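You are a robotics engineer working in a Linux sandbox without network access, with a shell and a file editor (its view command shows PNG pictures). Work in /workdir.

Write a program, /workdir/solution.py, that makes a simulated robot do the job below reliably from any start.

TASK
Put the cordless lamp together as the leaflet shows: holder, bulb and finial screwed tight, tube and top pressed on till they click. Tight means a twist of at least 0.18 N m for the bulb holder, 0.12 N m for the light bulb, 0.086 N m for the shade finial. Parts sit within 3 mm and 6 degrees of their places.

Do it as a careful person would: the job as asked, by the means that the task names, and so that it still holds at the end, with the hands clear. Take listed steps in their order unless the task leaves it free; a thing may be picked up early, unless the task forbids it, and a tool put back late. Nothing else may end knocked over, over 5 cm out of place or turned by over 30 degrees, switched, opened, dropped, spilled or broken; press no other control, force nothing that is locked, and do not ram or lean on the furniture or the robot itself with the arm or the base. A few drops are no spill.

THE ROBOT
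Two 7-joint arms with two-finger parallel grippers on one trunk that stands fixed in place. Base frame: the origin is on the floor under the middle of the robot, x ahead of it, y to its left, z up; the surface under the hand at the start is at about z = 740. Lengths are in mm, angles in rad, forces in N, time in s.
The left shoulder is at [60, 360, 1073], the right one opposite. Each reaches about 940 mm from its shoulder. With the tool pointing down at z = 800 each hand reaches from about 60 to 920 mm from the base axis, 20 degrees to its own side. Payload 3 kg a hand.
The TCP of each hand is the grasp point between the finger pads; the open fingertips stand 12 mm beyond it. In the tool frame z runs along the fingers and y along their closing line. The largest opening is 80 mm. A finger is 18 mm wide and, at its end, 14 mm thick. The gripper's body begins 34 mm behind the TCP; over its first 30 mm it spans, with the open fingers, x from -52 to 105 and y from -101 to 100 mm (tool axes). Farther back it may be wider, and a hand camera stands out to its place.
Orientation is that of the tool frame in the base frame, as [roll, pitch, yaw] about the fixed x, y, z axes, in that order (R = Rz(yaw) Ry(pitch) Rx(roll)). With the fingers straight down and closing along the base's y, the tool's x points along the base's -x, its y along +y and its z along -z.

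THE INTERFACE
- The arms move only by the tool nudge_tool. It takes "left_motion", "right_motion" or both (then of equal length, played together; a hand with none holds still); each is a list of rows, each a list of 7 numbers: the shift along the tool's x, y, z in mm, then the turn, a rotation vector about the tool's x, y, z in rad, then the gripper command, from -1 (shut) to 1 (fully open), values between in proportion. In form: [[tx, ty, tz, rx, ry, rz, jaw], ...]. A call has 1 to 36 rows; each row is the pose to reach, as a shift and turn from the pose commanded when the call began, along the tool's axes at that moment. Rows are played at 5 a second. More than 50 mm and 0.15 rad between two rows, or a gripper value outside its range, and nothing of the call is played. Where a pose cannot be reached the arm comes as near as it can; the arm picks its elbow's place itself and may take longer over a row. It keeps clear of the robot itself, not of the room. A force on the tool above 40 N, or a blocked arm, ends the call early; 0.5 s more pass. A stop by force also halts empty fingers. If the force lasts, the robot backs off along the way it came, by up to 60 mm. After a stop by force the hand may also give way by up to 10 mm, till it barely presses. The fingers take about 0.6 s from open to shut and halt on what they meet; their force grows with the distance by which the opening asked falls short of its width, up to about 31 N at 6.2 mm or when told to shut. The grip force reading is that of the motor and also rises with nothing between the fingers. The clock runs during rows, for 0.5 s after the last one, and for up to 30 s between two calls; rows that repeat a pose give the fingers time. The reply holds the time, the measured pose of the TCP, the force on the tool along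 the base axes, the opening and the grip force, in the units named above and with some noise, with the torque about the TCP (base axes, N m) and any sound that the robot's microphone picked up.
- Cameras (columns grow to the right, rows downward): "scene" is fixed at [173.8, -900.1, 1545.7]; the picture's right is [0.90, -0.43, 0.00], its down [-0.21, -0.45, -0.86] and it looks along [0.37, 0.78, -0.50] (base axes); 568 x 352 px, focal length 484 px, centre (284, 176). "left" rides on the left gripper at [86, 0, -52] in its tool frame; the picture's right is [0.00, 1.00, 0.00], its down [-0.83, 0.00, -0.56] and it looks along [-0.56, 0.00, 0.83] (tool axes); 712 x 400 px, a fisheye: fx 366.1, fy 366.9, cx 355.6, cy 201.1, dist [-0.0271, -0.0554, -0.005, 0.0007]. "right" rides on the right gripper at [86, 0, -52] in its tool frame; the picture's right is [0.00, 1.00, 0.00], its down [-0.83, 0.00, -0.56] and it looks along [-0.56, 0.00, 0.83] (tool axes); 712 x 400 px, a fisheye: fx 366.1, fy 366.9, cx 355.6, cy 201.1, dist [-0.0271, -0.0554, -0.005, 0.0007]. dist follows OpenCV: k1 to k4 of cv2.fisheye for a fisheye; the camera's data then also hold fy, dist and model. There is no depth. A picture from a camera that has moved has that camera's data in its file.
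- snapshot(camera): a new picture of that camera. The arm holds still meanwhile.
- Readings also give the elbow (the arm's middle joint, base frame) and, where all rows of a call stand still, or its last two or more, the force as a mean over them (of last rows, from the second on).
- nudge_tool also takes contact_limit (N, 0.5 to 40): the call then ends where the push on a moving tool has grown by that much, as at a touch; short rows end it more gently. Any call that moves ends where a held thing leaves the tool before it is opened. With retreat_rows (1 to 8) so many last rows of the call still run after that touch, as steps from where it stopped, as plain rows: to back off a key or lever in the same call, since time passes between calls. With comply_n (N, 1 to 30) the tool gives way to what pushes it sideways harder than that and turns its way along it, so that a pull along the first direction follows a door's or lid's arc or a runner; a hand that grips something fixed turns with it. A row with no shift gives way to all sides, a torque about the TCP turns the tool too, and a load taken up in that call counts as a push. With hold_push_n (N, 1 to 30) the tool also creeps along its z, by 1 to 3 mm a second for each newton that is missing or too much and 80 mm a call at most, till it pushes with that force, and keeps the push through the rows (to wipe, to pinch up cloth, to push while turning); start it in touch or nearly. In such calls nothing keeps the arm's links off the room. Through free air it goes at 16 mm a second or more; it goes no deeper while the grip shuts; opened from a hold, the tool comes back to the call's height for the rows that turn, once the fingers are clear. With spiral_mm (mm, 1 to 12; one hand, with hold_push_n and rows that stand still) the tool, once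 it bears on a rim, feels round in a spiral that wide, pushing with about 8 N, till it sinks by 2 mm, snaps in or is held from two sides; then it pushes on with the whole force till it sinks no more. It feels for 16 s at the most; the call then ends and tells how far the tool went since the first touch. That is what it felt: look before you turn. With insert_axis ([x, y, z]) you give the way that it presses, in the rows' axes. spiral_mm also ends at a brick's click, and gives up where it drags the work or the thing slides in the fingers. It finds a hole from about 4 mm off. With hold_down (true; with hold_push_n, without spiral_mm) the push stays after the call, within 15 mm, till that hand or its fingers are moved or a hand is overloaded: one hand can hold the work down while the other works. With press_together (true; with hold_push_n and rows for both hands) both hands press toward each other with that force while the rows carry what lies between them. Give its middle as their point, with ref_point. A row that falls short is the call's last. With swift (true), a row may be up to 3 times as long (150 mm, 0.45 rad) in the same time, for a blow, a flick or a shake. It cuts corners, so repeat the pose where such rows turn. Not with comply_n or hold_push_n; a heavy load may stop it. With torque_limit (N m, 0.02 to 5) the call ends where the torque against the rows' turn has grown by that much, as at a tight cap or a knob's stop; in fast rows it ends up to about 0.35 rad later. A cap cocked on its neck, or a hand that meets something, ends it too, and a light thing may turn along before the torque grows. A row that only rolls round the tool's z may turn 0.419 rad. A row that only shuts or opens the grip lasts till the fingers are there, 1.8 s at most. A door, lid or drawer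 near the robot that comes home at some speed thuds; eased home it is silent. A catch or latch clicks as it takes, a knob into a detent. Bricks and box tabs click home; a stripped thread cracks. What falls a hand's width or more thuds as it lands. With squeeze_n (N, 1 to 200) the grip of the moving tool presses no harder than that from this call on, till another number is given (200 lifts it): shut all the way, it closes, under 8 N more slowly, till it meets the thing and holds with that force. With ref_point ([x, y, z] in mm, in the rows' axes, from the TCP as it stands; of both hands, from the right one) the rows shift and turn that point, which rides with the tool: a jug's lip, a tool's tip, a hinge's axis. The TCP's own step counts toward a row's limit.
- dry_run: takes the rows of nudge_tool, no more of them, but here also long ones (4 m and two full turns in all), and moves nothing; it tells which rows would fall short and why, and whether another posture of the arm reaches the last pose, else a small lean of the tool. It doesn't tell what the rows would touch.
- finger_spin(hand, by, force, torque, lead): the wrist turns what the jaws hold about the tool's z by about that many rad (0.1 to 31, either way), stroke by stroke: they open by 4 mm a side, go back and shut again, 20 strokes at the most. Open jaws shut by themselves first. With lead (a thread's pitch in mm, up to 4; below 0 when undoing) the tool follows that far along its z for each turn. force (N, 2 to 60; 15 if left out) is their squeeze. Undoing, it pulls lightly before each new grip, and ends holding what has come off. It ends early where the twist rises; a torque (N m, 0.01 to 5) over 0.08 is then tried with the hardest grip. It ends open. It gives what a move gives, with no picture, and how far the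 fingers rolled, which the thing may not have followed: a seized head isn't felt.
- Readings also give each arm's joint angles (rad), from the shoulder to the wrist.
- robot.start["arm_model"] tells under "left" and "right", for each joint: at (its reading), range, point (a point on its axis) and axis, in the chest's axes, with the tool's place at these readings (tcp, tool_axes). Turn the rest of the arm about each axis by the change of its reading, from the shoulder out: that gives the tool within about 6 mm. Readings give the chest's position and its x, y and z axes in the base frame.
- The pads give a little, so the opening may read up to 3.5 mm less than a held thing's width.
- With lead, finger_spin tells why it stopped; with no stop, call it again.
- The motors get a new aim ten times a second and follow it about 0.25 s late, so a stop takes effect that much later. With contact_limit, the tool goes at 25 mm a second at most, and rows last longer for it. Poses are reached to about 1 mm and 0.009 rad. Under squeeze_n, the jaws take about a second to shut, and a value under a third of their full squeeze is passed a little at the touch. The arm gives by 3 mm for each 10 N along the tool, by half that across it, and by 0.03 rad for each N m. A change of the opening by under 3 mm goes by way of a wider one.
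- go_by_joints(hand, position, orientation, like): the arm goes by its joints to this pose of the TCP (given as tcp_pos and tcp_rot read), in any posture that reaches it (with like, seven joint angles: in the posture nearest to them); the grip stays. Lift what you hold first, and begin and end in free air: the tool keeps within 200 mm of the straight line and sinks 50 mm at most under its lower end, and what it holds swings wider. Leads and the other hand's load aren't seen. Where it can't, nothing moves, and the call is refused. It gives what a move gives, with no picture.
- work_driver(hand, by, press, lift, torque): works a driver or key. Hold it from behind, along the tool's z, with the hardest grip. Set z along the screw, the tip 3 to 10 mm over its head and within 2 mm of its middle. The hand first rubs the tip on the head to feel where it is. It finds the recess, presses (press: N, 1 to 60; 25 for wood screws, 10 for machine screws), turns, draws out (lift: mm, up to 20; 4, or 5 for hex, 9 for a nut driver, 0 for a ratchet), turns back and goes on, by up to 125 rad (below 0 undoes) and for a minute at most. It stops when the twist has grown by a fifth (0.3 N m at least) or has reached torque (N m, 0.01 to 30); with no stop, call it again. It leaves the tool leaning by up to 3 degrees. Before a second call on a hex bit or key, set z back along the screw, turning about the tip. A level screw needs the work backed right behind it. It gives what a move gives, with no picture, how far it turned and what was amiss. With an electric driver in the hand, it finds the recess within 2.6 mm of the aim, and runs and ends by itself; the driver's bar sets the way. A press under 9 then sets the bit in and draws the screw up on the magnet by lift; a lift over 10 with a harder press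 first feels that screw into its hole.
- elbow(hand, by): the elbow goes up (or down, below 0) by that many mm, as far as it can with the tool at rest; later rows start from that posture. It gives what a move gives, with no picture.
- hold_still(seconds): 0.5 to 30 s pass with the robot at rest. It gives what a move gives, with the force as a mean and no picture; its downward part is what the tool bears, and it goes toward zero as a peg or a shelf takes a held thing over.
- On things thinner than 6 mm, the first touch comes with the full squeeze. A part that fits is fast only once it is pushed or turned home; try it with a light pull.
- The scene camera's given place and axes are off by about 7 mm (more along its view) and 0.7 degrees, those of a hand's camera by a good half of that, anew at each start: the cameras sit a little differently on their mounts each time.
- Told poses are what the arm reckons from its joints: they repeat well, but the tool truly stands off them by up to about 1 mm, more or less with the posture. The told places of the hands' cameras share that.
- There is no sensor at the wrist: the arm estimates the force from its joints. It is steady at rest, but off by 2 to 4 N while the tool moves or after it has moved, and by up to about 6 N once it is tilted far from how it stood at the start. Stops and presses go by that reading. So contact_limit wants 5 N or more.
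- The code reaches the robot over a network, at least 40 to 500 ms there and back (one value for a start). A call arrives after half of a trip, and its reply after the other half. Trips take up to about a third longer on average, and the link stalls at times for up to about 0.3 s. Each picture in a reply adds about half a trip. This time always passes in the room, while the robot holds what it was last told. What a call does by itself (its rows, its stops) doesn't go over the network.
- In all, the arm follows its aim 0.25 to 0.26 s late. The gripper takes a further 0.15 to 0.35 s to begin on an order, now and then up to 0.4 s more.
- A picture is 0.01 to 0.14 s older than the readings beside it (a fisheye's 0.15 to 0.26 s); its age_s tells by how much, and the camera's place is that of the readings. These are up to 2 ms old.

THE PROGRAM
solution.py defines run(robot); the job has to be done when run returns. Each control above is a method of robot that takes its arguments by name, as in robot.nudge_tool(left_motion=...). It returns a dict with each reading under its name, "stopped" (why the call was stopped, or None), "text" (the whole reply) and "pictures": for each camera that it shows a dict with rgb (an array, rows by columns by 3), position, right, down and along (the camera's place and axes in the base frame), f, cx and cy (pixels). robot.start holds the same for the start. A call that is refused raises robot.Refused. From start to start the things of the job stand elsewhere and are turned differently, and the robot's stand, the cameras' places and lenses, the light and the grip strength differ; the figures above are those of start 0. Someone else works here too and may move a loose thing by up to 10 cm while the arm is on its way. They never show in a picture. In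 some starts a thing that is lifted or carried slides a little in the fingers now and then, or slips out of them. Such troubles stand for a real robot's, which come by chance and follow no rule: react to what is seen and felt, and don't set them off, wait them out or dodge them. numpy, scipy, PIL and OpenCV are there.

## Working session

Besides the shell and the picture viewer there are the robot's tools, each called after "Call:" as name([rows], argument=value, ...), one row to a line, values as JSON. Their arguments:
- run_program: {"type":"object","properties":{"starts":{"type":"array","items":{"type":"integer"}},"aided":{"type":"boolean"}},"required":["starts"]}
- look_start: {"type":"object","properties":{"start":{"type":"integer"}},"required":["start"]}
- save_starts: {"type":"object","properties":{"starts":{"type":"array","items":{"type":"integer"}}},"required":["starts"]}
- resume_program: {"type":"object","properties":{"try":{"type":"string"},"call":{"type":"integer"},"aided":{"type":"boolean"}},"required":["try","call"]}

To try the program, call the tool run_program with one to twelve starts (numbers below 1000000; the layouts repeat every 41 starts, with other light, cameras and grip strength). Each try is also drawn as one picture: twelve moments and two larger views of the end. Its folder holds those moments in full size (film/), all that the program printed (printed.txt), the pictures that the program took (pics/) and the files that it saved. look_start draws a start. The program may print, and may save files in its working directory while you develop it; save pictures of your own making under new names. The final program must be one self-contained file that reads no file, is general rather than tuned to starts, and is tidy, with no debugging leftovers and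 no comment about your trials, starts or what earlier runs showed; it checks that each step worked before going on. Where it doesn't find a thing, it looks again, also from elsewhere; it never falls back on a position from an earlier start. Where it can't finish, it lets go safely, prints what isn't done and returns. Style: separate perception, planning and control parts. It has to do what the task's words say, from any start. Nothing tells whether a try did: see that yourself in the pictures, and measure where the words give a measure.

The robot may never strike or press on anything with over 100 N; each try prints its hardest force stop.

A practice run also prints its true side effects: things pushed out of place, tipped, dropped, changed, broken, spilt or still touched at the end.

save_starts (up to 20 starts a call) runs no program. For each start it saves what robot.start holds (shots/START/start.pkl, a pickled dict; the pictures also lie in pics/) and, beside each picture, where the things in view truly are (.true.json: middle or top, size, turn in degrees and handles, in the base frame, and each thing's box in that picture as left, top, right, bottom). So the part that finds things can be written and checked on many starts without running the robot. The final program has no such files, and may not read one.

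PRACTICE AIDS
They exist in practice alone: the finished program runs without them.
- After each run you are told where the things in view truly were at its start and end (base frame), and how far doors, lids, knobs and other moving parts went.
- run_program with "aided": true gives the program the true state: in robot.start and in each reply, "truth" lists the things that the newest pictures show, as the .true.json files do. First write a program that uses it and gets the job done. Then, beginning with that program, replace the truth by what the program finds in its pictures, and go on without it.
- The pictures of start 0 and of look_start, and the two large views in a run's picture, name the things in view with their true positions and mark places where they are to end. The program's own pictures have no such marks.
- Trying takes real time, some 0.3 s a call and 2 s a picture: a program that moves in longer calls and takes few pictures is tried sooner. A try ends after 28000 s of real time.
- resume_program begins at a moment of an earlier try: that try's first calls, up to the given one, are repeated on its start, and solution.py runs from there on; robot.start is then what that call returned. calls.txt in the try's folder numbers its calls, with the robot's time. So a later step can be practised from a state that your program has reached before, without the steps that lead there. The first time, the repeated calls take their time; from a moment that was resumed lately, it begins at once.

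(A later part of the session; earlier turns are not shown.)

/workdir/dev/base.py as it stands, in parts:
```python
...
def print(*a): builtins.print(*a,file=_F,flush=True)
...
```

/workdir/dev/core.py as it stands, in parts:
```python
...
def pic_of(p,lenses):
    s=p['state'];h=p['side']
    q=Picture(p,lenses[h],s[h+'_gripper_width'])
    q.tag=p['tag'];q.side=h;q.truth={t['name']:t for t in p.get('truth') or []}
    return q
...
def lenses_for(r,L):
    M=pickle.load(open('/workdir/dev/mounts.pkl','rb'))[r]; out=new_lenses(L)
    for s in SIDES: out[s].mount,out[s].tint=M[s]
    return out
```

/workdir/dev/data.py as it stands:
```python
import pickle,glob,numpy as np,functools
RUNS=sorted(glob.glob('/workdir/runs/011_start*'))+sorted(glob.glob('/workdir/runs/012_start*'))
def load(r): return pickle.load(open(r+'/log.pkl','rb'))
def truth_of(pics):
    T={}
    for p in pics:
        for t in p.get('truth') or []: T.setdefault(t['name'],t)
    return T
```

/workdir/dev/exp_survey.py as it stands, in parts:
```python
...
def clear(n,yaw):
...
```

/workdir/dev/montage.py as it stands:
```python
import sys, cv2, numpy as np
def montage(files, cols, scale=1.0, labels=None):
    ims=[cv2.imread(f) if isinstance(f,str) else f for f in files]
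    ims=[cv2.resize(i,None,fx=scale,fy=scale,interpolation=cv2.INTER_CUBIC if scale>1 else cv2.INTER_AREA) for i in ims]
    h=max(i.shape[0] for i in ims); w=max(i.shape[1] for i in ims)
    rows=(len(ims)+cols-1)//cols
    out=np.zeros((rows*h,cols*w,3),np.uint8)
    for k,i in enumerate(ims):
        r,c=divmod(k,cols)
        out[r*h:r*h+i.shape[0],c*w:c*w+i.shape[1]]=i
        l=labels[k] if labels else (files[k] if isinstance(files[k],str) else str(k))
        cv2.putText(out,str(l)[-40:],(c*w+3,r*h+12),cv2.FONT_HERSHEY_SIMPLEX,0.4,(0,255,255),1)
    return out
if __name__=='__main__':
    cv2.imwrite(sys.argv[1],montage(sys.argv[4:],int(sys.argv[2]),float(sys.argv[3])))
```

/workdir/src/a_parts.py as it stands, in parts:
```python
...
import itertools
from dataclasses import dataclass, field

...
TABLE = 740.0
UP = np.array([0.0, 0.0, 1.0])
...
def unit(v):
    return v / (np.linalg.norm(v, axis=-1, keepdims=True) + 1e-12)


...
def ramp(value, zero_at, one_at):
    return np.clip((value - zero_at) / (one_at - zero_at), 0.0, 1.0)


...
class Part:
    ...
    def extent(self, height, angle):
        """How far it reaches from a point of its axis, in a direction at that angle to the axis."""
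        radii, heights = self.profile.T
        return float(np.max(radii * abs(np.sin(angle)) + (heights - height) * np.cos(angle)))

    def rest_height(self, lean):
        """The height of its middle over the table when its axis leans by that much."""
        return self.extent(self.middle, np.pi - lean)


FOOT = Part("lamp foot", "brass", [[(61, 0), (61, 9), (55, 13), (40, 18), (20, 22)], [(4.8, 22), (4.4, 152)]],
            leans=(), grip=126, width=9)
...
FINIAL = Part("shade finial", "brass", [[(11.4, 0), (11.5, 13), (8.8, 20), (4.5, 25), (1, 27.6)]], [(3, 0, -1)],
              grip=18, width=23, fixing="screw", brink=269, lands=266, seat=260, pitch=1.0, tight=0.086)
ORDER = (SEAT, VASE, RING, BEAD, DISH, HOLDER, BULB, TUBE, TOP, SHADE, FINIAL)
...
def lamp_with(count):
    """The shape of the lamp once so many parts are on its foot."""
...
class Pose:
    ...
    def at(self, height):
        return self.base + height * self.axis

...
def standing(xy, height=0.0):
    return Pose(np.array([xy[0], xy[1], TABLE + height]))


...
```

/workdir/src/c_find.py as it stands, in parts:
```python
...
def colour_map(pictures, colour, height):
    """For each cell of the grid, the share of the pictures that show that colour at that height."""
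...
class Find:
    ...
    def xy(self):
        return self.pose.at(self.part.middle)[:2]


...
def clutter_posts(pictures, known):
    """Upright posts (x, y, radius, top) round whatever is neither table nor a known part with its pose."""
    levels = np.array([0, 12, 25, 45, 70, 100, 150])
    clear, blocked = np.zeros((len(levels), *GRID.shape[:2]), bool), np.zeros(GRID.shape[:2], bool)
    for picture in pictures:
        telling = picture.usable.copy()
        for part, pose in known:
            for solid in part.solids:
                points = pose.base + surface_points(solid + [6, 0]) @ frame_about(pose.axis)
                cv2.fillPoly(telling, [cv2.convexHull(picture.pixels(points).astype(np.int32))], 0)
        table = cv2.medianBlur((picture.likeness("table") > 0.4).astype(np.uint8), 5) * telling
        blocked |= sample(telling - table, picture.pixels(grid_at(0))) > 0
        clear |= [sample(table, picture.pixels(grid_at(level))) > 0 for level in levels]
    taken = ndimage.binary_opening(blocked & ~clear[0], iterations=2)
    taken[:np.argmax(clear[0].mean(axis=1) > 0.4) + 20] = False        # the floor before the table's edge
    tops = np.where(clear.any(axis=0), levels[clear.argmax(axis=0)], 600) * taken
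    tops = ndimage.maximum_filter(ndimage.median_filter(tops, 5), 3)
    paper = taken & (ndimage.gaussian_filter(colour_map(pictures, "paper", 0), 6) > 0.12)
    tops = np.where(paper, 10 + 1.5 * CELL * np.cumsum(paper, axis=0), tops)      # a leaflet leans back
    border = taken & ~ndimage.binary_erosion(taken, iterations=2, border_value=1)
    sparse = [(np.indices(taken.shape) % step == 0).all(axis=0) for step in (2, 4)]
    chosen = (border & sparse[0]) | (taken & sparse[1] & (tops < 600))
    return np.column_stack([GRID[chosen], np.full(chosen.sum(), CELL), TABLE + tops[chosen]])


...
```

View /workdir/view/a.png

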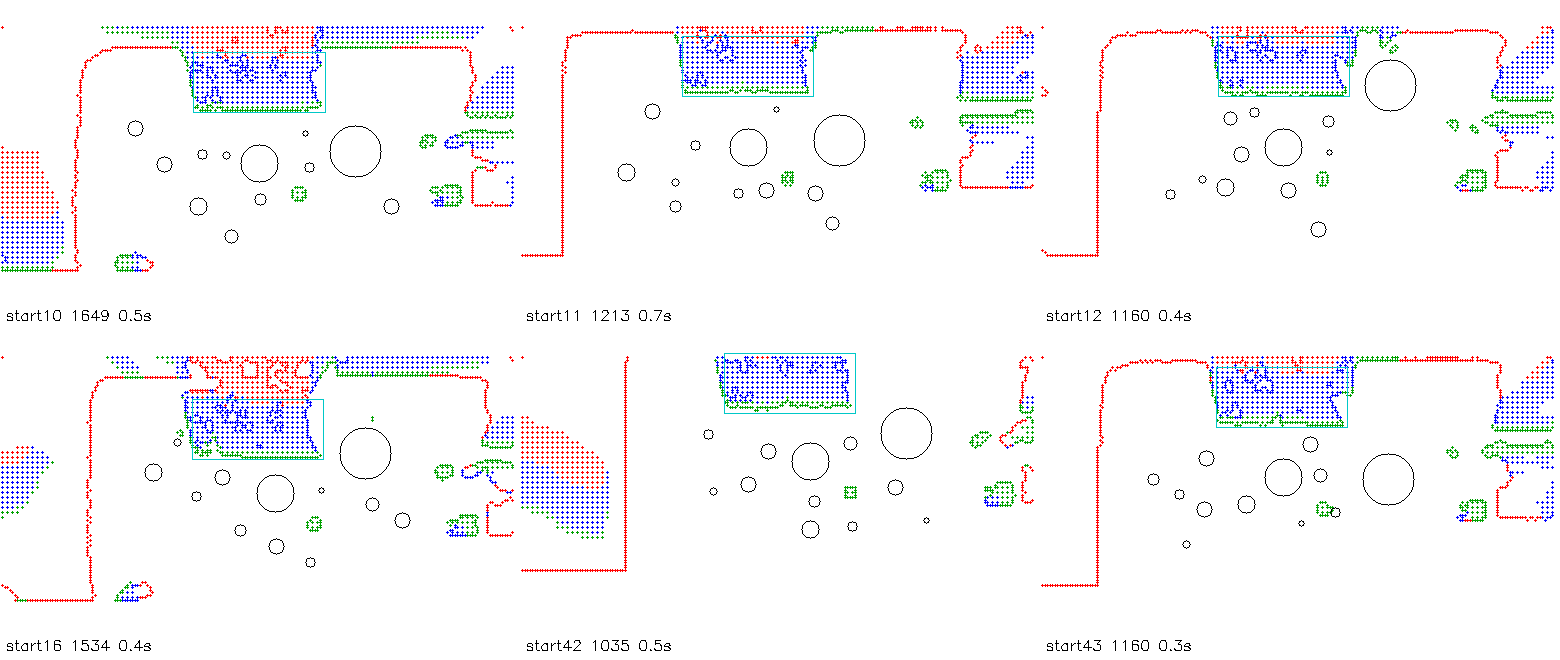

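```bash
cd /workdir && python3 - <<'EOF'
s=open('src/c_find.py').read()
s=s.replace('''    paper = taken & (ndimage.gaussian_filter(colour_map(pictures, "paper", 0), 6) > 0.12)
''','''    paper = taken & (ndimage.gaussian_filter(colour_map(pictures, "paper", 0), 6) > 0.2)
    paper |= ndimage.binary_closing(paper, np.ones((35, 5)))
    taken |= paper
''')
open('src/c_find.py','w').write(s)
EOF
cat > src/d_plan.py <<'EOF'


# ======================================================================================
# Planning
# ======================================================================================

DOWN = np.diag([-1.0, 1.0, -1.0])
FINGERTIP = 12.0                    # how far the fingers stand beyond the TCP
PALM = 34.0                         # how far the gripper's body begins behind it
LONGEST_STRETCH = 714.0             # from shoulder to wrist
LAST_JOINT = (-3.65, 2.08)


def swing(yaw, tilt):
    """A tilt about the fingers' closing line, then a yaw about the vertical."""
    (cy, ct), (sy, st) = np.cos([yaw, tilt]), np.sin([yaw, tilt])
    return np.array([[cy * ct, -sy, cy * st], [sy * ct, cy, sy * st], [-st, 0.0, ct]])


@dataclass
class Stance:
    """A pose of a hand whose closing line is level. The yaw is not wrapped: it tells how the wrist is wound."""
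    point: np.ndarray
    yaw: float = 0.0
    tilt: float = 0.0

    @property
    def axes(self):
        return swing(self.yaw, self.tilt) @ DOWN

    def raised(self, by):
        return Stance(self.point + by * UP, self.yaw, self.tilt)

    def at_height(self, z):
        return self.raised(z - self.point[2])

    def toward(self, other, share):
        return Stance(*(a + share * (b - a) for a, b in zip(vars(self).values(), vars(other).values())))


@functools.cache
def hand_balls(opening):
    """Balls (x, y, z, radius) in the tool's axes that fill the hand, the two fingertips first."""
    balls = [(0, side * (opening / 2 + y), z, r) for y, z, r in ((7, 3, 9), (9, -12, 11), (17, -26, 12)) for side in (-1, 1)]
    balls += [(x, y, -PALM - 5, 5) for x in (-47, -20, 7, 32) for y in np.linspace(-96, 96, 9)]
    balls += [(x, y, -PALM - 5, 5) for x in (55, 78, 100) for y in (-25, 0, 25)]
    balls += [(-5, y, -75, 38) for y in (-63, -21, 21, 63)] + [(80, 0, -68, 30), (0, 0, -130, 55), (0, 0, -190, 65)]
    return np.array(balls, float)


class Limb:
    """The geometry of one arm."""

    def __init__(self, side, shoulder):
        self.side, self.shoulder = side, shoulder
        self.winding = 1.0 if side == "left" else -1.0

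    def bearing(self, point):
        return float(np.arctan2(point[1] - self.shoulder[1], point[0] - self.shoulder[0]))

    def wrist(self, stance):
        along = stance.axes[:, 2]
        flange = stance.point - 207 * along
        back = self.shoulder - flange
        return flange + 88 * unit(back - (back @ along) * along)

    def stretch(self, stance):
        return float(np.linalg.norm(self.wrist(stance) - self.shoulder))

    def drawn_in(self, stance):
        """The stance, brought nearer to the shoulder as far as it is out of reach."""
        inward = unit((self.shoulder - stance.point) * [1, 1, 0])
        while self.stretch(stance) > LONGEST_STRETCH:
            stance = Stance(stance.point + 2 * inward, stance.yaw, stance.tilt)
        return stance

    def yaws(self, point, first=None, step=np.pi / 12):
        """The yaws that the wrist allows at a point, in steps from the first."""
        bearing = self.bearing(point)
        yaws = (bearing if first is None else first) + step * np.arange(-20, 21)
        wound = self.winding * (yaws - bearing)
        return yaws[(wound > LAST_JOINT[0] + 0.4) & (wound < LAST_JOINT[1] - 0.4)]

    def balls(self, stance, opening):
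        """Balls in the base frame that fill the hand, the wrist and the forearm."""
        hand = hand_balls(opening)
        wrist = self.wrist(stance)
        back = unit(self.shoulder - wrist)
        rise = 0.5 * np.arccos(min(1.0, np.linalg.norm(self.shoulder - wrist) / 720))
        forearm = np.cos(rise) * back + np.sin(rise) * unit(UP - back[2] * back)
        arm = [(*(wrist + length * forearm), 70) for length in (0, 70, 140, 210, 280)]
        return np.vstack([np.column_stack([stance.point + hand[:, :3] @ stance.axes.T, hand[:, 3]]), arm])

    def cost(self, stance, opening, posts):
        """How awkward a stance is and how near it comes to things; infinite where it cannot be taken."""
        stretch = self.stretch(stance)
        balls = self.balls(stance, opening)
        over_table = balls[2:, 2] - balls[2:, 3] - TABLE
        if stretch > LONGEST_STRETCH or over_table.min() < 2:
            return np.inf
        aside = np.hypot(balls[:, :1] - posts[:, 0], balls[:, 1:2] - posts[:, 1]) - posts[:, 2]
        above = balls[:, 2:3] - posts[:, 3]
        gaps = np.hypot(np.maximum(aside, 0), np.maximum(above, 0)) + np.minimum(np.maximum(aside, above), 0)
        gaps = gaps.min(axis=1, initial=np.inf) - balls[:, 3]
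        crowding = np.sum((np.maximum(14 - gaps, 0) / 7) ** 2) + 0.5 * ramp(gaps.min(), 35, 10)
        wound = stance.yaw - self.bearing(stance.point)
        return crowding + 0.2 * wound ** 2 + 4 * stance.tilt ** 2 + 1.5 * ramp(stretch, 670, LONGEST_STRETCH) ** 2


@dataclass
class Hold:
    """A part in a hand: its underside in the tool's axes, and the hand's tilt at which it is upright."""
    part: Part
    base: np.ndarray
    slant: float

    @property
    def axis(self):
        return DOWN @ swing(0.0, -self.slant) @ UP

    @property
    def opening(self):
        return min(80.0, round(self.part.width) + 24.0)

    def stance(self, xy, height, yaw, tilt=None):
        """The hand's stance with the part's middle over xy and its lowest point at a height over the table."""
        stance = Stance(np.zeros(3), yaw, self.slant if tilt is None else tilt)
        middle = [*xy, TABLE + height + self.part.rest_height(stance.tilt - self.slant)]
        stance.point = middle - stance.axes @ (self.base + self.part.middle * self.axis)
        return stance


def grasp_of(part, pose, yaw, tilt):
    """The stance in which a hand takes a part, with palm and fingertips clear, and the hold that comes of it."""
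    stance = Stance(pose.at(part.grip), yaw, tilt)
    slant = tilt - pose.lean * (1 if np.cos(yaw - pose.heading) > 0 else -1)
    stance.point = stance.point - max(0.0, part.extent(part.grip, slant) - PALM + 2.5) * stance.axes[:, 2]
    lowest = TABLE + (part.grip - FINGERTIP if pose.lean == 0 else 2.0)
    stance.point[2] = max(stance.point[2], lowest + FINGERTIP * np.cos(tilt) + 9 * abs(np.sin(tilt)))
    return stance, Hold(part, stance.axes.T @ (pose.base - stance.point), slant)


def posts_of(part, pose):
    if pose.lean == 0:
        return [(*pose.base[:2], solid[:, 0].max(), pose.base[2] + solid[:, 1].max()) for solid in part.solids]
    middle = pose.at(part.middle)
    return [(*middle[:2], max(part.radius, 0.6 * part.height), middle[2] + part.extent(part.middle, pose.lean))]


@dataclass
class Scene:
    """What is believed to be on the table."""
    lamp: np.ndarray = None
    count: int = 0                                  # of the parts that are on the lamp
    loose: dict = field(default_factory=dict)       # the poses of the others
    clutter: np.ndarray = field(default_factory=lambda: np.zeros((0, 4)))

    def things(self, without=()):
        """The known things with their poses; FOOT stands for the lamp."""
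        lamp = [] if FOOT in without else [(lamp_with(self.count), standing(self.lamp))]
        return lamp + [(part, pose) for part, pose in self.loose.items() if part not in without]

    def posts(self, near, without=(), within=300.0):
        posts = np.vstack([self.clutter, *(posts_of(*thing) for thing in self.things(without))])
        return posts[np.linalg.norm(posts[:, :2] - near[:2], axis=1) - posts[:, 2] < within]

    def skyline(self):
        return max(post[3] for thing in self.things() for post in posts_of(*thing))

    def pose_of(self, part):
        return standing(self.lamp) if part is FOOT else self.loose[part]


@dataclass
class Plan:
    """Take a part, and bring it over the lamp or to a free spot on the table."""
    cost: float
    limb: Limb
    grasp: Stance
    hold: Hold
    spot: np.ndarray        # None for the lamp
    yaw: float
    tilt: float


class Planner:
    UPRIGHT_TILTS = np.radians([0, -8, 8, -16, 16, -23, 23, -30, 30])
    ANY_TILTS = np.radians(np.arange(-60, 61, 4))
    SPOTS = np.array(list(itertools.product(np.arange(420.0, 761, 20), np.arange(-360.0, 361, 20))))
    DETOUR = 3.0        # the cost of setting a part down on the way

    def __init__(self, limbs):
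        self.limbs = limbs

    def grasps(self, scene, part):
        """For each arm, tilt and way round, the best grasp: (cost, limb, stance, hold)."""
        pose = scene.pose_of(part)
        posts = scene.posts(pose.base, without=(part,))
        found = {}
        for limb in self.limbs:
            lying = 0 < pose.lean < 3
            yaws = limb.yaws(pose.base, pose.heading, np.pi) if lying else limb.yaws(pose.base)
            for yaw, tilt in itertools.product(yaws, self.UPRIGHT_TILTS if pose.lean == 0 else self.ANY_TILTS):
                stance, hold = grasp_of(part, pose, yaw, tilt)
                cost = limb.cost(stance, hold.opening, posts)
                key = limb, tilt, round(hold.slant, 2), yaw if lying else None
                if cost < found.get(key, [np.inf])[0]:
                    found[key] = cost, limb, stance, hold
        return sorted(found.values(), key=lambda grasp: grasp[0])

    def mounting(self, scene, limb, hold):
        """The best yaw in which an arm puts a held part on the lamp: (cost, yaw)."""
        part, options = hold.part, [(np.inf, 0.0)]
        if abs(hold.slant) <= (0.01 if part.fixing != "loose" else 0.45):
            posts = scene.posts(scene.lamp, without=(part, FOOT))
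            for yaw in limb.yaws(scene.lamp):
                above = hold.stance(scene.lamp, lamp_with(scene.count).height + 5, yaw)
                if limb.stretch(above) < LONGEST_STRETCH:
                    options.append((limb.cost(hold.stance(scene.lamp, part.lands, yaw), hold.opening, posts), yaw))
        return min(options)

    def mounting_plans(self, scene, part):
        if scene.pose_of(part).lean > 0:
            return []
        plans = []
        for cost, limb, stance, hold in self.grasps(scene, part):
            more, yaw = self.mounting(scene, limb, hold)
            plans.append(Plan(cost + more, limb, stance, hold, None, yaw, hold.slant))
        return sorted((plan for plan in plans if plan.cost < np.inf), key=lambda plan: plan.cost)

    def free_spot(self, scene, part, limb):
        """A roomy place in easy reach of this arm, and of one that reaches the lamp well."""
        lamp_limb = min(self.limbs, key=lambda other: np.linalg.norm(scene.lamp - other.shoulder[:2]))
        if np.linalg.norm(scene.lamp - limb.shoulder[:2]) < 745:
            lamp_limb = limb
        posts = scene.posts(scene.lamp, without=(part,), within=np.inf)
        room = (np.linalg.norm(self.SPOTS[:, None] - posts[:, :2], axis=2) - posts[:, 2]).min(axis=1)
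        far = np.max([np.linalg.norm(self.SPOTS - arm.shoulder[:2], axis=1) for arm in (limb, lamp_limb)], axis=0)
        from_lamp = np.linalg.norm(self.SPOTS - scene.lamp, axis=1)
        cost = (8 * ramp(room - part.radius, 110, 0) ** 2 + 10 * ramp(far, 680, 800) ** 2 + 10 * ramp(from_lamp, 260, 100) ** 2
                + ramp(self.SPOTS[:, 0], 500, 400) ** 2 + np.linalg.norm(self.SPOTS - scene.pose_of(part).base[:2], axis=1) / 600)
        return self.SPOTS[np.argmin(cost)]

    def setting_down(self, scene, limb, hold, spot):
        """The ways to set a held part down, as nearly upright as can be: (cost, yaw, tilt), the best first."""
        part = hold.part
        posts = scene.posts(spot, without=(part,))
        topples = np.arctan2(part.profile[0, 0], part.middle)
        tilts = [hold.slant] if abs(hold.slant) < 0.55 else sorted(self.ANY_TILTS, key=lambda tilt: abs(tilt - hold.slant))
        options = []
        for tilt in tilts:
            if len(options) > 40:
                break
            for yaw in limb.yaws(spot, step=np.pi / 6):
                stance = hold.stance(spot, 0.0, yaw, tilt)
                cost = limb.cost(stance, hold.opening, posts) + 12 * ((tilt - hold.slant) / topples) ** 2
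                if cost < np.inf and stance.point[2] > TABLE + FINGERTIP * np.cos(tilt) + 9 * abs(np.sin(tilt)):
                    options.append((cost, yaw, tilt))
        return sorted(options)

    def shifting_plans(self, scene, part, spot=None):
        """Plans that set a part down upright on a free spot."""
        spots = {limb: self.free_spot(scene, part, limb) if spot is None else spot for limb in self.limbs}
        grasps = self.grasps(scene, part)
        if scene.pose_of(part).lean > 0:
            grasps = sorted(grasps, key=lambda grasp: grasp[0] + 12 * abs(grasp[3].slant))
        plans = [Plan(cost + more + self.DETOUR, limb, stance, hold, spots[limb], yaw, tilt)
                 for cost, limb, stance, hold in grasps[:10]
                 for more, yaw, tilt in self.setting_down(scene, limb, hold, spots[limb])[:4]]
        return sorted(plans, key=lambda plan: plan.cost)

    def ease(self, scene, part):
        """The cost of the best grasp of a part."""
        return min((grasp[0] for grasp in self.grasps(scene, part)), default=np.inf)

    def in_the_way(self, scene, part):
        """A part that is better shifted first: it crowds this one, or the growing lamp would crowd it."""
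        later = [other for other in scene.loose if other is not part]
        crowded = self.ease(scene, part)
        for other in later:
            if crowded > 2 * self.DETOUR and np.linalg.norm(scene.loose[other].base - scene.loose[part].base) < 220:
                cleared = replace(scene, loose={p: pose for p, pose in scene.loose.items() if p is not other})
                if self.ease(cleared, part) + self.DETOUR < crowded and self.ease(scene, other) < crowded:
                    return other
        for other in later:
            if np.linalg.norm(scene.loose[other].base[:2] - scene.lamp) < 300:
                turn = ORDER.index(other)
                then = replace(scene, count=turn, loose={p: pose for p, pose in scene.loose.items() if ORDER.index(p) >= turn})
                crowded = self.ease(then, other)
                if crowded > 2 * self.DETOUR and self.ease(scene, other) + self.DETOUR < crowded:
                    return other
        return None

    def plans(self, scene, part):
        """The ways to bring a part onto the lamp or a step nearer to it, the best first."""
        direct = self.mounting_plans(scene, part)
        if direct and direct[0].cost < 2 * self.DETOUR:
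            return direct + self.shifting_plans(scene, part)[:4]
        return sorted(direct + self.shifting_plans(scene, part), key=lambda plan: plan.cost)

    def foot_place(self, scene):
        """Where the foot must go so that an arm can screw on its highest part, or None if it may stay."""
        def stretch(xy):
            return min(limb.stretch(Stance(np.array([*xy, TABLE + FINIAL.brink + FINIAL.grip + 5]))) for limb in self.limbs)

        if stretch(scene.lamp) < LONGEST_STRETCH - 12:
            return None
        posts = scene.posts(scene.lamp, without=(FOOT,))

        def cost(xy):
            room = np.min(np.linalg.norm(posts[:, :2] - xy, axis=1) - posts[:, 2], initial=200.0) - FOOT.radius
            return ramp(stretch(xy), LONGEST_STRETCH - 30, LONGEST_STRETCH) ** 2 + 0.7 * ramp(room, 40, 0) ** 2

        return min((scene.lamp + step * way[:2] for way in CIRCLE for step in (25, 40)), key=cost)

    def views_round(self, scene, limb, xy, count):
        """Stances from which an arm's camera sees a place closely, from sides as far apart as is safe."""
        posts, bearing = scene.posts(xy), limb.bearing(xy)

        def view(turn):
            yaw = bearing + turn
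            return limb.drawn_in(Stance(np.array([xy[0] - 64 * np.cos(yaw), xy[1] - 64 * np.sin(yaw), scene.skyline() + 45]), yaw))

        return [view(min((wish, wish / 2, 0.0), key=lambda turn: limb.cost(view(turn), 80.0, posts) + 3 * abs(turn - wish)))
                for wish in np.linspace(-0.9, 0.9, count)]

    def way(self, scene, limb, start, goal, hold=None):
        """Stances that lead from start to goal: straight up, across over everything, and straight down."""
        def hangs(stance):
            balls = limb.balls(stance, 80.0)
            lowest = np.min(balls[:, 2] - balls[:, 3])
            if hold:
                middle = stance.point + stance.axes @ (hold.base + hold.part.middle * hold.axis)
                lowest = min(lowest, middle[2] - hold.part.rest_height(stance.tilt - hold.slant))
            return stance.point[2] - lowest

        height = scene.skyline() + 25 + max(hangs(start.toward(goal, share)) for share in (0.0, 0.5, 1.0))
        return [limb.drawn_in(end.at_height(max(height, end.point[2]))) for end in (start, goal)] + [goal]
EOF
sed -i 's/from dataclasses import dataclass, field/from dataclasses import dataclass, field, replace/' src/a_parts.py
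cat > dev/t14.py <<'EOF'
from core import *
import time
limbs=[Limb('left',np.array([60,360,1073.])),Limb('right',np.array([60,-360,1073.]))]
PL=Planner(limbs)
def show(p): return '%s %s c%.1f y%d t%d'%(p.hold.part.name.split()[-1],p.limb.side[0],p.cost,np.degrees(p.grasp.yaw),np.degrees(p.grasp.tilt))+('' if p.spot is None else ' ->%s y%d t%d'%(p.spot,np.degrees(p.yaw),np.degrees(p.tilt)))
for r in RUNS[:19]:
    L=load(r); lenses=lenses_for(r,L); S=[p for p in L if p['tag']=='survey']; T=truth_of(S)
    P=[pic_of(p,lenses) for p in S]
    sc=Scene(np.array(T['lamp foot']['centre'][:2]),0,{a:standing(T[a.name]['centre']) for a in ORDER})
    sc.clutter=clutter_posts(P,sc.things())
    t0=time.time(); out=[]
    fp=PL.foot_place(sc)
    if fp is not None: out.append('FOOT %s '%(fp-sc.lamp)+show(PL.shifting_plans(sc,FOOT,fp)[0])); sc.lamp=fp
    for part in ORDER:
        for k in range(5):
            o=PL.in_the_way(sc,part)
            pl=PL.shifting_plans(sc,o) if o else PL.plans(sc,part)
            if not pl: out.append('NOPLAN '+part.name); break
            p=pl[0]
            if p.cost>3 or abs(p.grasp.tilt)>0: out.append(('[%s] '%part.name.split()[-1] if o else '')+show(p))
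            if p.spot is None: break
            sc.loose[p.hold.part]=standing(p.spot)
        del sc.loose[part]; sc.count+=1
    print(r[-7:],'%.0fs'%(time.time()-t0),' | '.join(out))
EOF
python3 dev/t14.py
```

```text
_start0 9s disc l c0.3 y14 t-8 | vase l c5.7 y-185 t16 | top r c4.1 y85 t-8 ->[520. 120.] y46 t-8 | shade r c3.9 y11 t-16 ->[480. 180.] y52 t-16
_start1 12s FOOT [-18.86 -35.28] foot r c3.2 y23 t-8 ->[759.14 -85.28] y21 t-8 | disc l c1.3 y9 t-16 | vase l c0.9 y-33 t-16 | ring l c1.0 y-5 t-16 | bead r c0.6 y-33 t-8 | shade r c0.6 y0 t-16
_start2 10s [disc] top l c21.1 y-174 t23 ->[ 500. -160.] y-79 t23 | bulb l c4.1 y-97 t0 | shade r c0.7 y10 t-16 | finial l c7.0 y-16 t-23 ->[480.  20.] y-38 t-23
_start3 8s 
_start4 10s [disc] bead r c4.5 y-74 t0 ->[ 480. -300.] y8 t0 | disc l c0.8 y15 t8 | top r c4.4 y-42 t16 ->[ 480. -300.] y8 t16
_start5 7s [disc] top l c5.1 y-89 t-8 ->[480. 300.] y-8 t-8 | bead l c0.2 y26 t-8 | shade r c0.7 y15 t-16
_start6 9s dish l c0.4 y-27 t-8
_start7 10s ring l c0.5 y-1 t-8 | dish l c0.4 y-58 t-8 | finial r c9.5 y124 t-16 ->[ 720. -260.] y8 t-16
_start8 8s bead l c1.3 y-134 t-8 | shade r c0.6 y11 t-16
_start9 8s [disc] tube r c5.6 y54 t-23 ->[500. 140.] y48 t-23 | disc l c0.3 y-35 t-8 | vase l c0.2 y-6 t-8 | ring r c0.2 y39 t-8 | bead l c0.9 y-115 t-8 | dish l c0.3 y-34 t-8
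start10 9s bead l c0.6 y-16 t-8 | finial r c3.2 y140 t0
start11 8s [disc] finial l c9.5 y9 t-23 ->[460.  20.] y-40 t-23 | vase l c0.3 y6 t-8 | ring l c0.3 y-48 t-8 | bead l c0.2 y2 t-8 | shade r c1.4 y17 t-23
start12 9s bead r c1.3 y37 t-16 | bulb l c9.7 y-116 t23 ->[700. 360.] y-29 t23 | shade r c5.9 y7 t-29 ->[ 480. -180.] y23 t-29 | finial r c4.4 y100 t-16 ->[ 520. -120.] y27 t-16
start14 7s ring l c0.3 y-6 t-8 | shade r c0.6 y17 t-16
start15 10s ring l c1.3 y-66 t16 | bead l c0.2 y20 t8 | dish l c0.3 y-47 t-8 | holder l c6.7 y-76 t29 ->[640. 340.] y-61 t29 | holder l c6.4 y-61 t29 ->[640. 340.] y-61 t29 | holder l c6.4 y-61 t29 ->[640. 340.] y-61 t29 | holder l c6.4 y-61 t29 ->[640. 340.] y-61 t29 | holder l c6.4 y-61 t29 ->[640. 340.] y-61 t29
start16 8s holder l c5.3 y-48 t-23 ->[740. 360.] y0 t-23 | finial r c4.1 y108 t-8 ->[ 680. -260.] y9 t-8
start17 6s vase l c3.0 y-136 t-8 | shade r c0.7 y12 t-16
start18 7s ring r c1.8 y55 t-23 | holder r c9.5 y-27 t-29 ->[460. 200.] y-5 t-29
start19 5s [disc] finial l c6.4 y-24 t-23 ->[460. -20.] y-43 t-23 | vase l c0.2 y-29 t-8 | ring l c0.2 y-11 t-8 | bead l c0.2 y-7 t-8 | dish l c0.3 y-59 t-8
```

```bash
cd /workdir && python3 - <<'EOF'
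s=open('src/c_find.py').read()
s=s.replace('''    tops = np.where(clear.any(axis=0), levels[clear.argmax(axis=0)], 600) * taken
    tops = ndimage.maximum_filter(ndimage.median_filter(tops, 5), 3)
''','''    tops = np.where(clear.any(axis=0), levels[clear.argmax(axis=0)], 200) * taken
    tops = ndimage.maximum_filter(ndimage.median_filter(tops, 5), 3)
    tops[ndimage.grey_opening(tops, 25) == 200] = 600                  # walls
''')
open('src/c_find.py','w').write(s)
s=open('src/d_plan.py').read()
a=s.index('    def ease('); b=s.index('    def foot_place')
s=s[:a]+'''    def crowding(self, scene, part):
        """The cost of the best grasp of a part."""
        return min((grasp[0] for grasp in self.grasps(scene, part)), default=np.inf)

    def in_the_way(self, scene, part):
        """A part that is better shifted first: it crowds this one, or the growing lamp would crowd it."""
        def within(distance, xy):
            return [other for other, pose in scene.loose.items()
                    if other is not part and np.linalg.norm(pose.base[:2] - xy) < distance]

        cost = self.crowding(scene, part)
        for other in within(220, scene.loose[part].base[:2]) if cost > 2 * self.DETOUR else ():
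            cleared = replace(scene, loose={p: pose for p, pose in scene.loose.items() if p is not other})
            if self.crowding(cleared, part) + self.DETOUR < cost and self.crowding(scene, other) < cost:
                return other
        for other in within(300, scene.lamp):
            cost = self.crowding(scene.later(ORDER.index(other)), other)
            if cost > 2 * self.DETOUR:
                now, soon = self.crowding(scene, other), self.crowding(scene.later(scene.count + 1), other)
                if now + self.DETOUR < cost and now + 0.5 < soon:
                    return other
        return None

    def plans(self, scene, part):
        """The ways to bring a part onto the lamp or a step nearer to it, the best first."""
        upright = grasp_of(part, standing(scene.lamp), 0.0, 0.0)[1]
        later = min(self.DETOUR, *(self.mounting(scene, limb, upright)[0] for limb in self.limbs))
        shifts = [replace(plan, cost=plan.cost + later) for plan in self.shifting_plans(scene, part)]
        return sorted(self.mounting_plans(scene, part) + shifts, key=lambda plan: plan.cost)

'''+s[b:]
s=s.replace('''    def pose_of(self, part):''','''    def later(self, count):
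        """The scene as it will be when so many parts are on the lamp."""
        return replace(self, count=count, loose={part: self.loose[part] for part in ORDER[count:] if part in self.loose})

    def pose_of(self, part):''')
open('src/d_plan.py','w').write(s)
s=open('dev/t14.py').read()
s=s.replace("if p.cost>3 or abs(p.grasp.tilt)>0: out.append(('[%s] '%part.name.split()[-1] if o else '')+show(p))","if p.cost>3 or abs(p.grasp.tilt)>0: out.append(('[%s] '%part.name.split()[-1] if o else '')+show(p)+gap(sc,p))")
s=s.replace("for r in RUNS[:19]:",'''def gap(sc,p):
    B=p.limb.balls(p.grasp,p.hold.opening); res=[]
    for name,posts in [('clutter',sc.clutter)]+[(a.name,np.array(posts_of(a,b))) for a,b in sc.things((p.hold.part,))]:
        aside=np.hypot(B[:,:1]-posts[:,0],B[:,1:2]-posts[:,1])-posts[:,2]; above=B[:,2:3]-posts[:,3]
        g=(np.hypot(np.maximum(aside,0),np.maximum(above,0))+np.minimum(np.maximum(aside,above),0)).min(1)-B[:,3]
        res.append((g.min(),name,g.argmin()))
    g=min(res); return ' gap%d(%s,%d)'%(g[0],g[1].split()[-1],g[2]) if g[0]<10 else ''
for r in RUNS[:19]:''')
open('dev/t14.py','w').write(s)
EOF
python3 dev/t14.py
```

```text
_start0 8s disc l c0.3 y14 t-8 | vase l c5.7 y-185 t16 gap7(tube,10) | top r c4.1 y85 t-8 ->[520. 120.] y46 t-8 | shade r c3.9 y11 t-16 ->[480. 180.] y52 t-16
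_start1 7s FOOT [-18.86 -35.28] foot r c3.2 y23 t-8 ->[759.14 -85.28] y21 t-8 | disc l c1.3 y9 t-16 | vase l c0.9 y-33 t-16 | ring l c1.0 y-5 t-16 | bead r c0.6 y-33 t-8 | shade r c0.6 y0 t-16
_start2 8s [vase] top l c21.4 y-174 t23 ->[ 500. -160.] y-79 t23 gap-3(lamp,58) | bulb l c4.1 y-97 t0 gap6(tube,41) | shade r c0.7 y10 t-16 | finial l c7.0 y-16 t-23 ->[480.  20.] y-38 t-23 gap5(lamp,14)
_start3 8s 
_start4 11s disc l c0.8 y15 t8 | [vase] bead r c4.5 y-74 t0 ->[ 480. -300.] y8 t0 | top r c4.4 y-42 t16 ->[ 480. -300.] y8 t16
_start5 8s [disc] top l c5.1 y-89 t-8 ->[480. 300.] y-8 t-8 | bead l c0.2 y26 t-8 | shade r c0.7 y15 t-16
_start6 8s dish l c0.4 y-27 t-8
_start7 11s ring l c0.5 y-1 t-8 | dish l c0.4 y-58 t-8 | finial r c9.5 y124 t-16 ->[ 720. -260.] y8 t-16 gap2(clutter,33)
_start8 8s bead l c1.3 y-134 t-8 | shade r c0.6 y11 t-16
_start9 9s disc l c0.2 y-65 t-8 | vase l c0.2 y-6 t-8 | ring l c0.2 y-21 t-8 | bead l c0.9 y-115 t-8 | [dish] tube r c6.0 y54 t-23 ->[540. 120.] y45 t-23 | dish l c0.3 y-34 t-8
start10 10s bead l c0.6 y-16 t-8 | finial r c3.2 y140 t0 gap5(clutter,33)
start11 9s vase l c0.3 y6 t-8 | ring l c0.3 y-48 t-8 | [bead] finial l c9.5 y9 t-23 ->[480. 220.] y-18 t-23 gap1(lamp,58) | bead l c0.2 y2 t-8 | shade r c1.4 y17 t-23
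start12 10s bead r c1.3 y37 t-16 | bulb l c9.7 y-116 t23 ->[700. 360.] y-29 t23 gap2(lamp,58) | shade r c5.9 y7 t-29 ->[ 480. -180.] y23 t-29 | finial r c4.4 y100 t-16 ->[ 520. -120.] y27 t-16
start14 4s ring l c0.3 y-6 t-8 | shade r c0.6 y17 t-16
start15 5s bead l c0.2 y20 t8 | dish l c0.3 y-47 t-8
start16 6s holder l c5.3 y-48 t-23 ->[740. 360.] y0 t-23 gap9(clutter,1) | finial r c4.1 y108 t-8 ->[ 680. -260.] y9 t-8
start17 5s vase l c3.0 y-136 t-8 gap8(clutter,41) | shade r c0.7 y12 t-16
start18 6s ring l c0.2 y-3 t8 | holder r c9.5 y-27 t-29 ->[460. 200.] y-5 t-29 gap6(tube,11)
start19 5s [disc] finial l c6.4 y-24 t-23 ->[460. -20.] y-43 t-23 gap9(lamp,45) | vase l c0.2 y-29 t-8 | ring l c0.2 y-11 t-8 | bead l c0.2 y-7 t-8 | dish l c0.3 y-59 t-8
```

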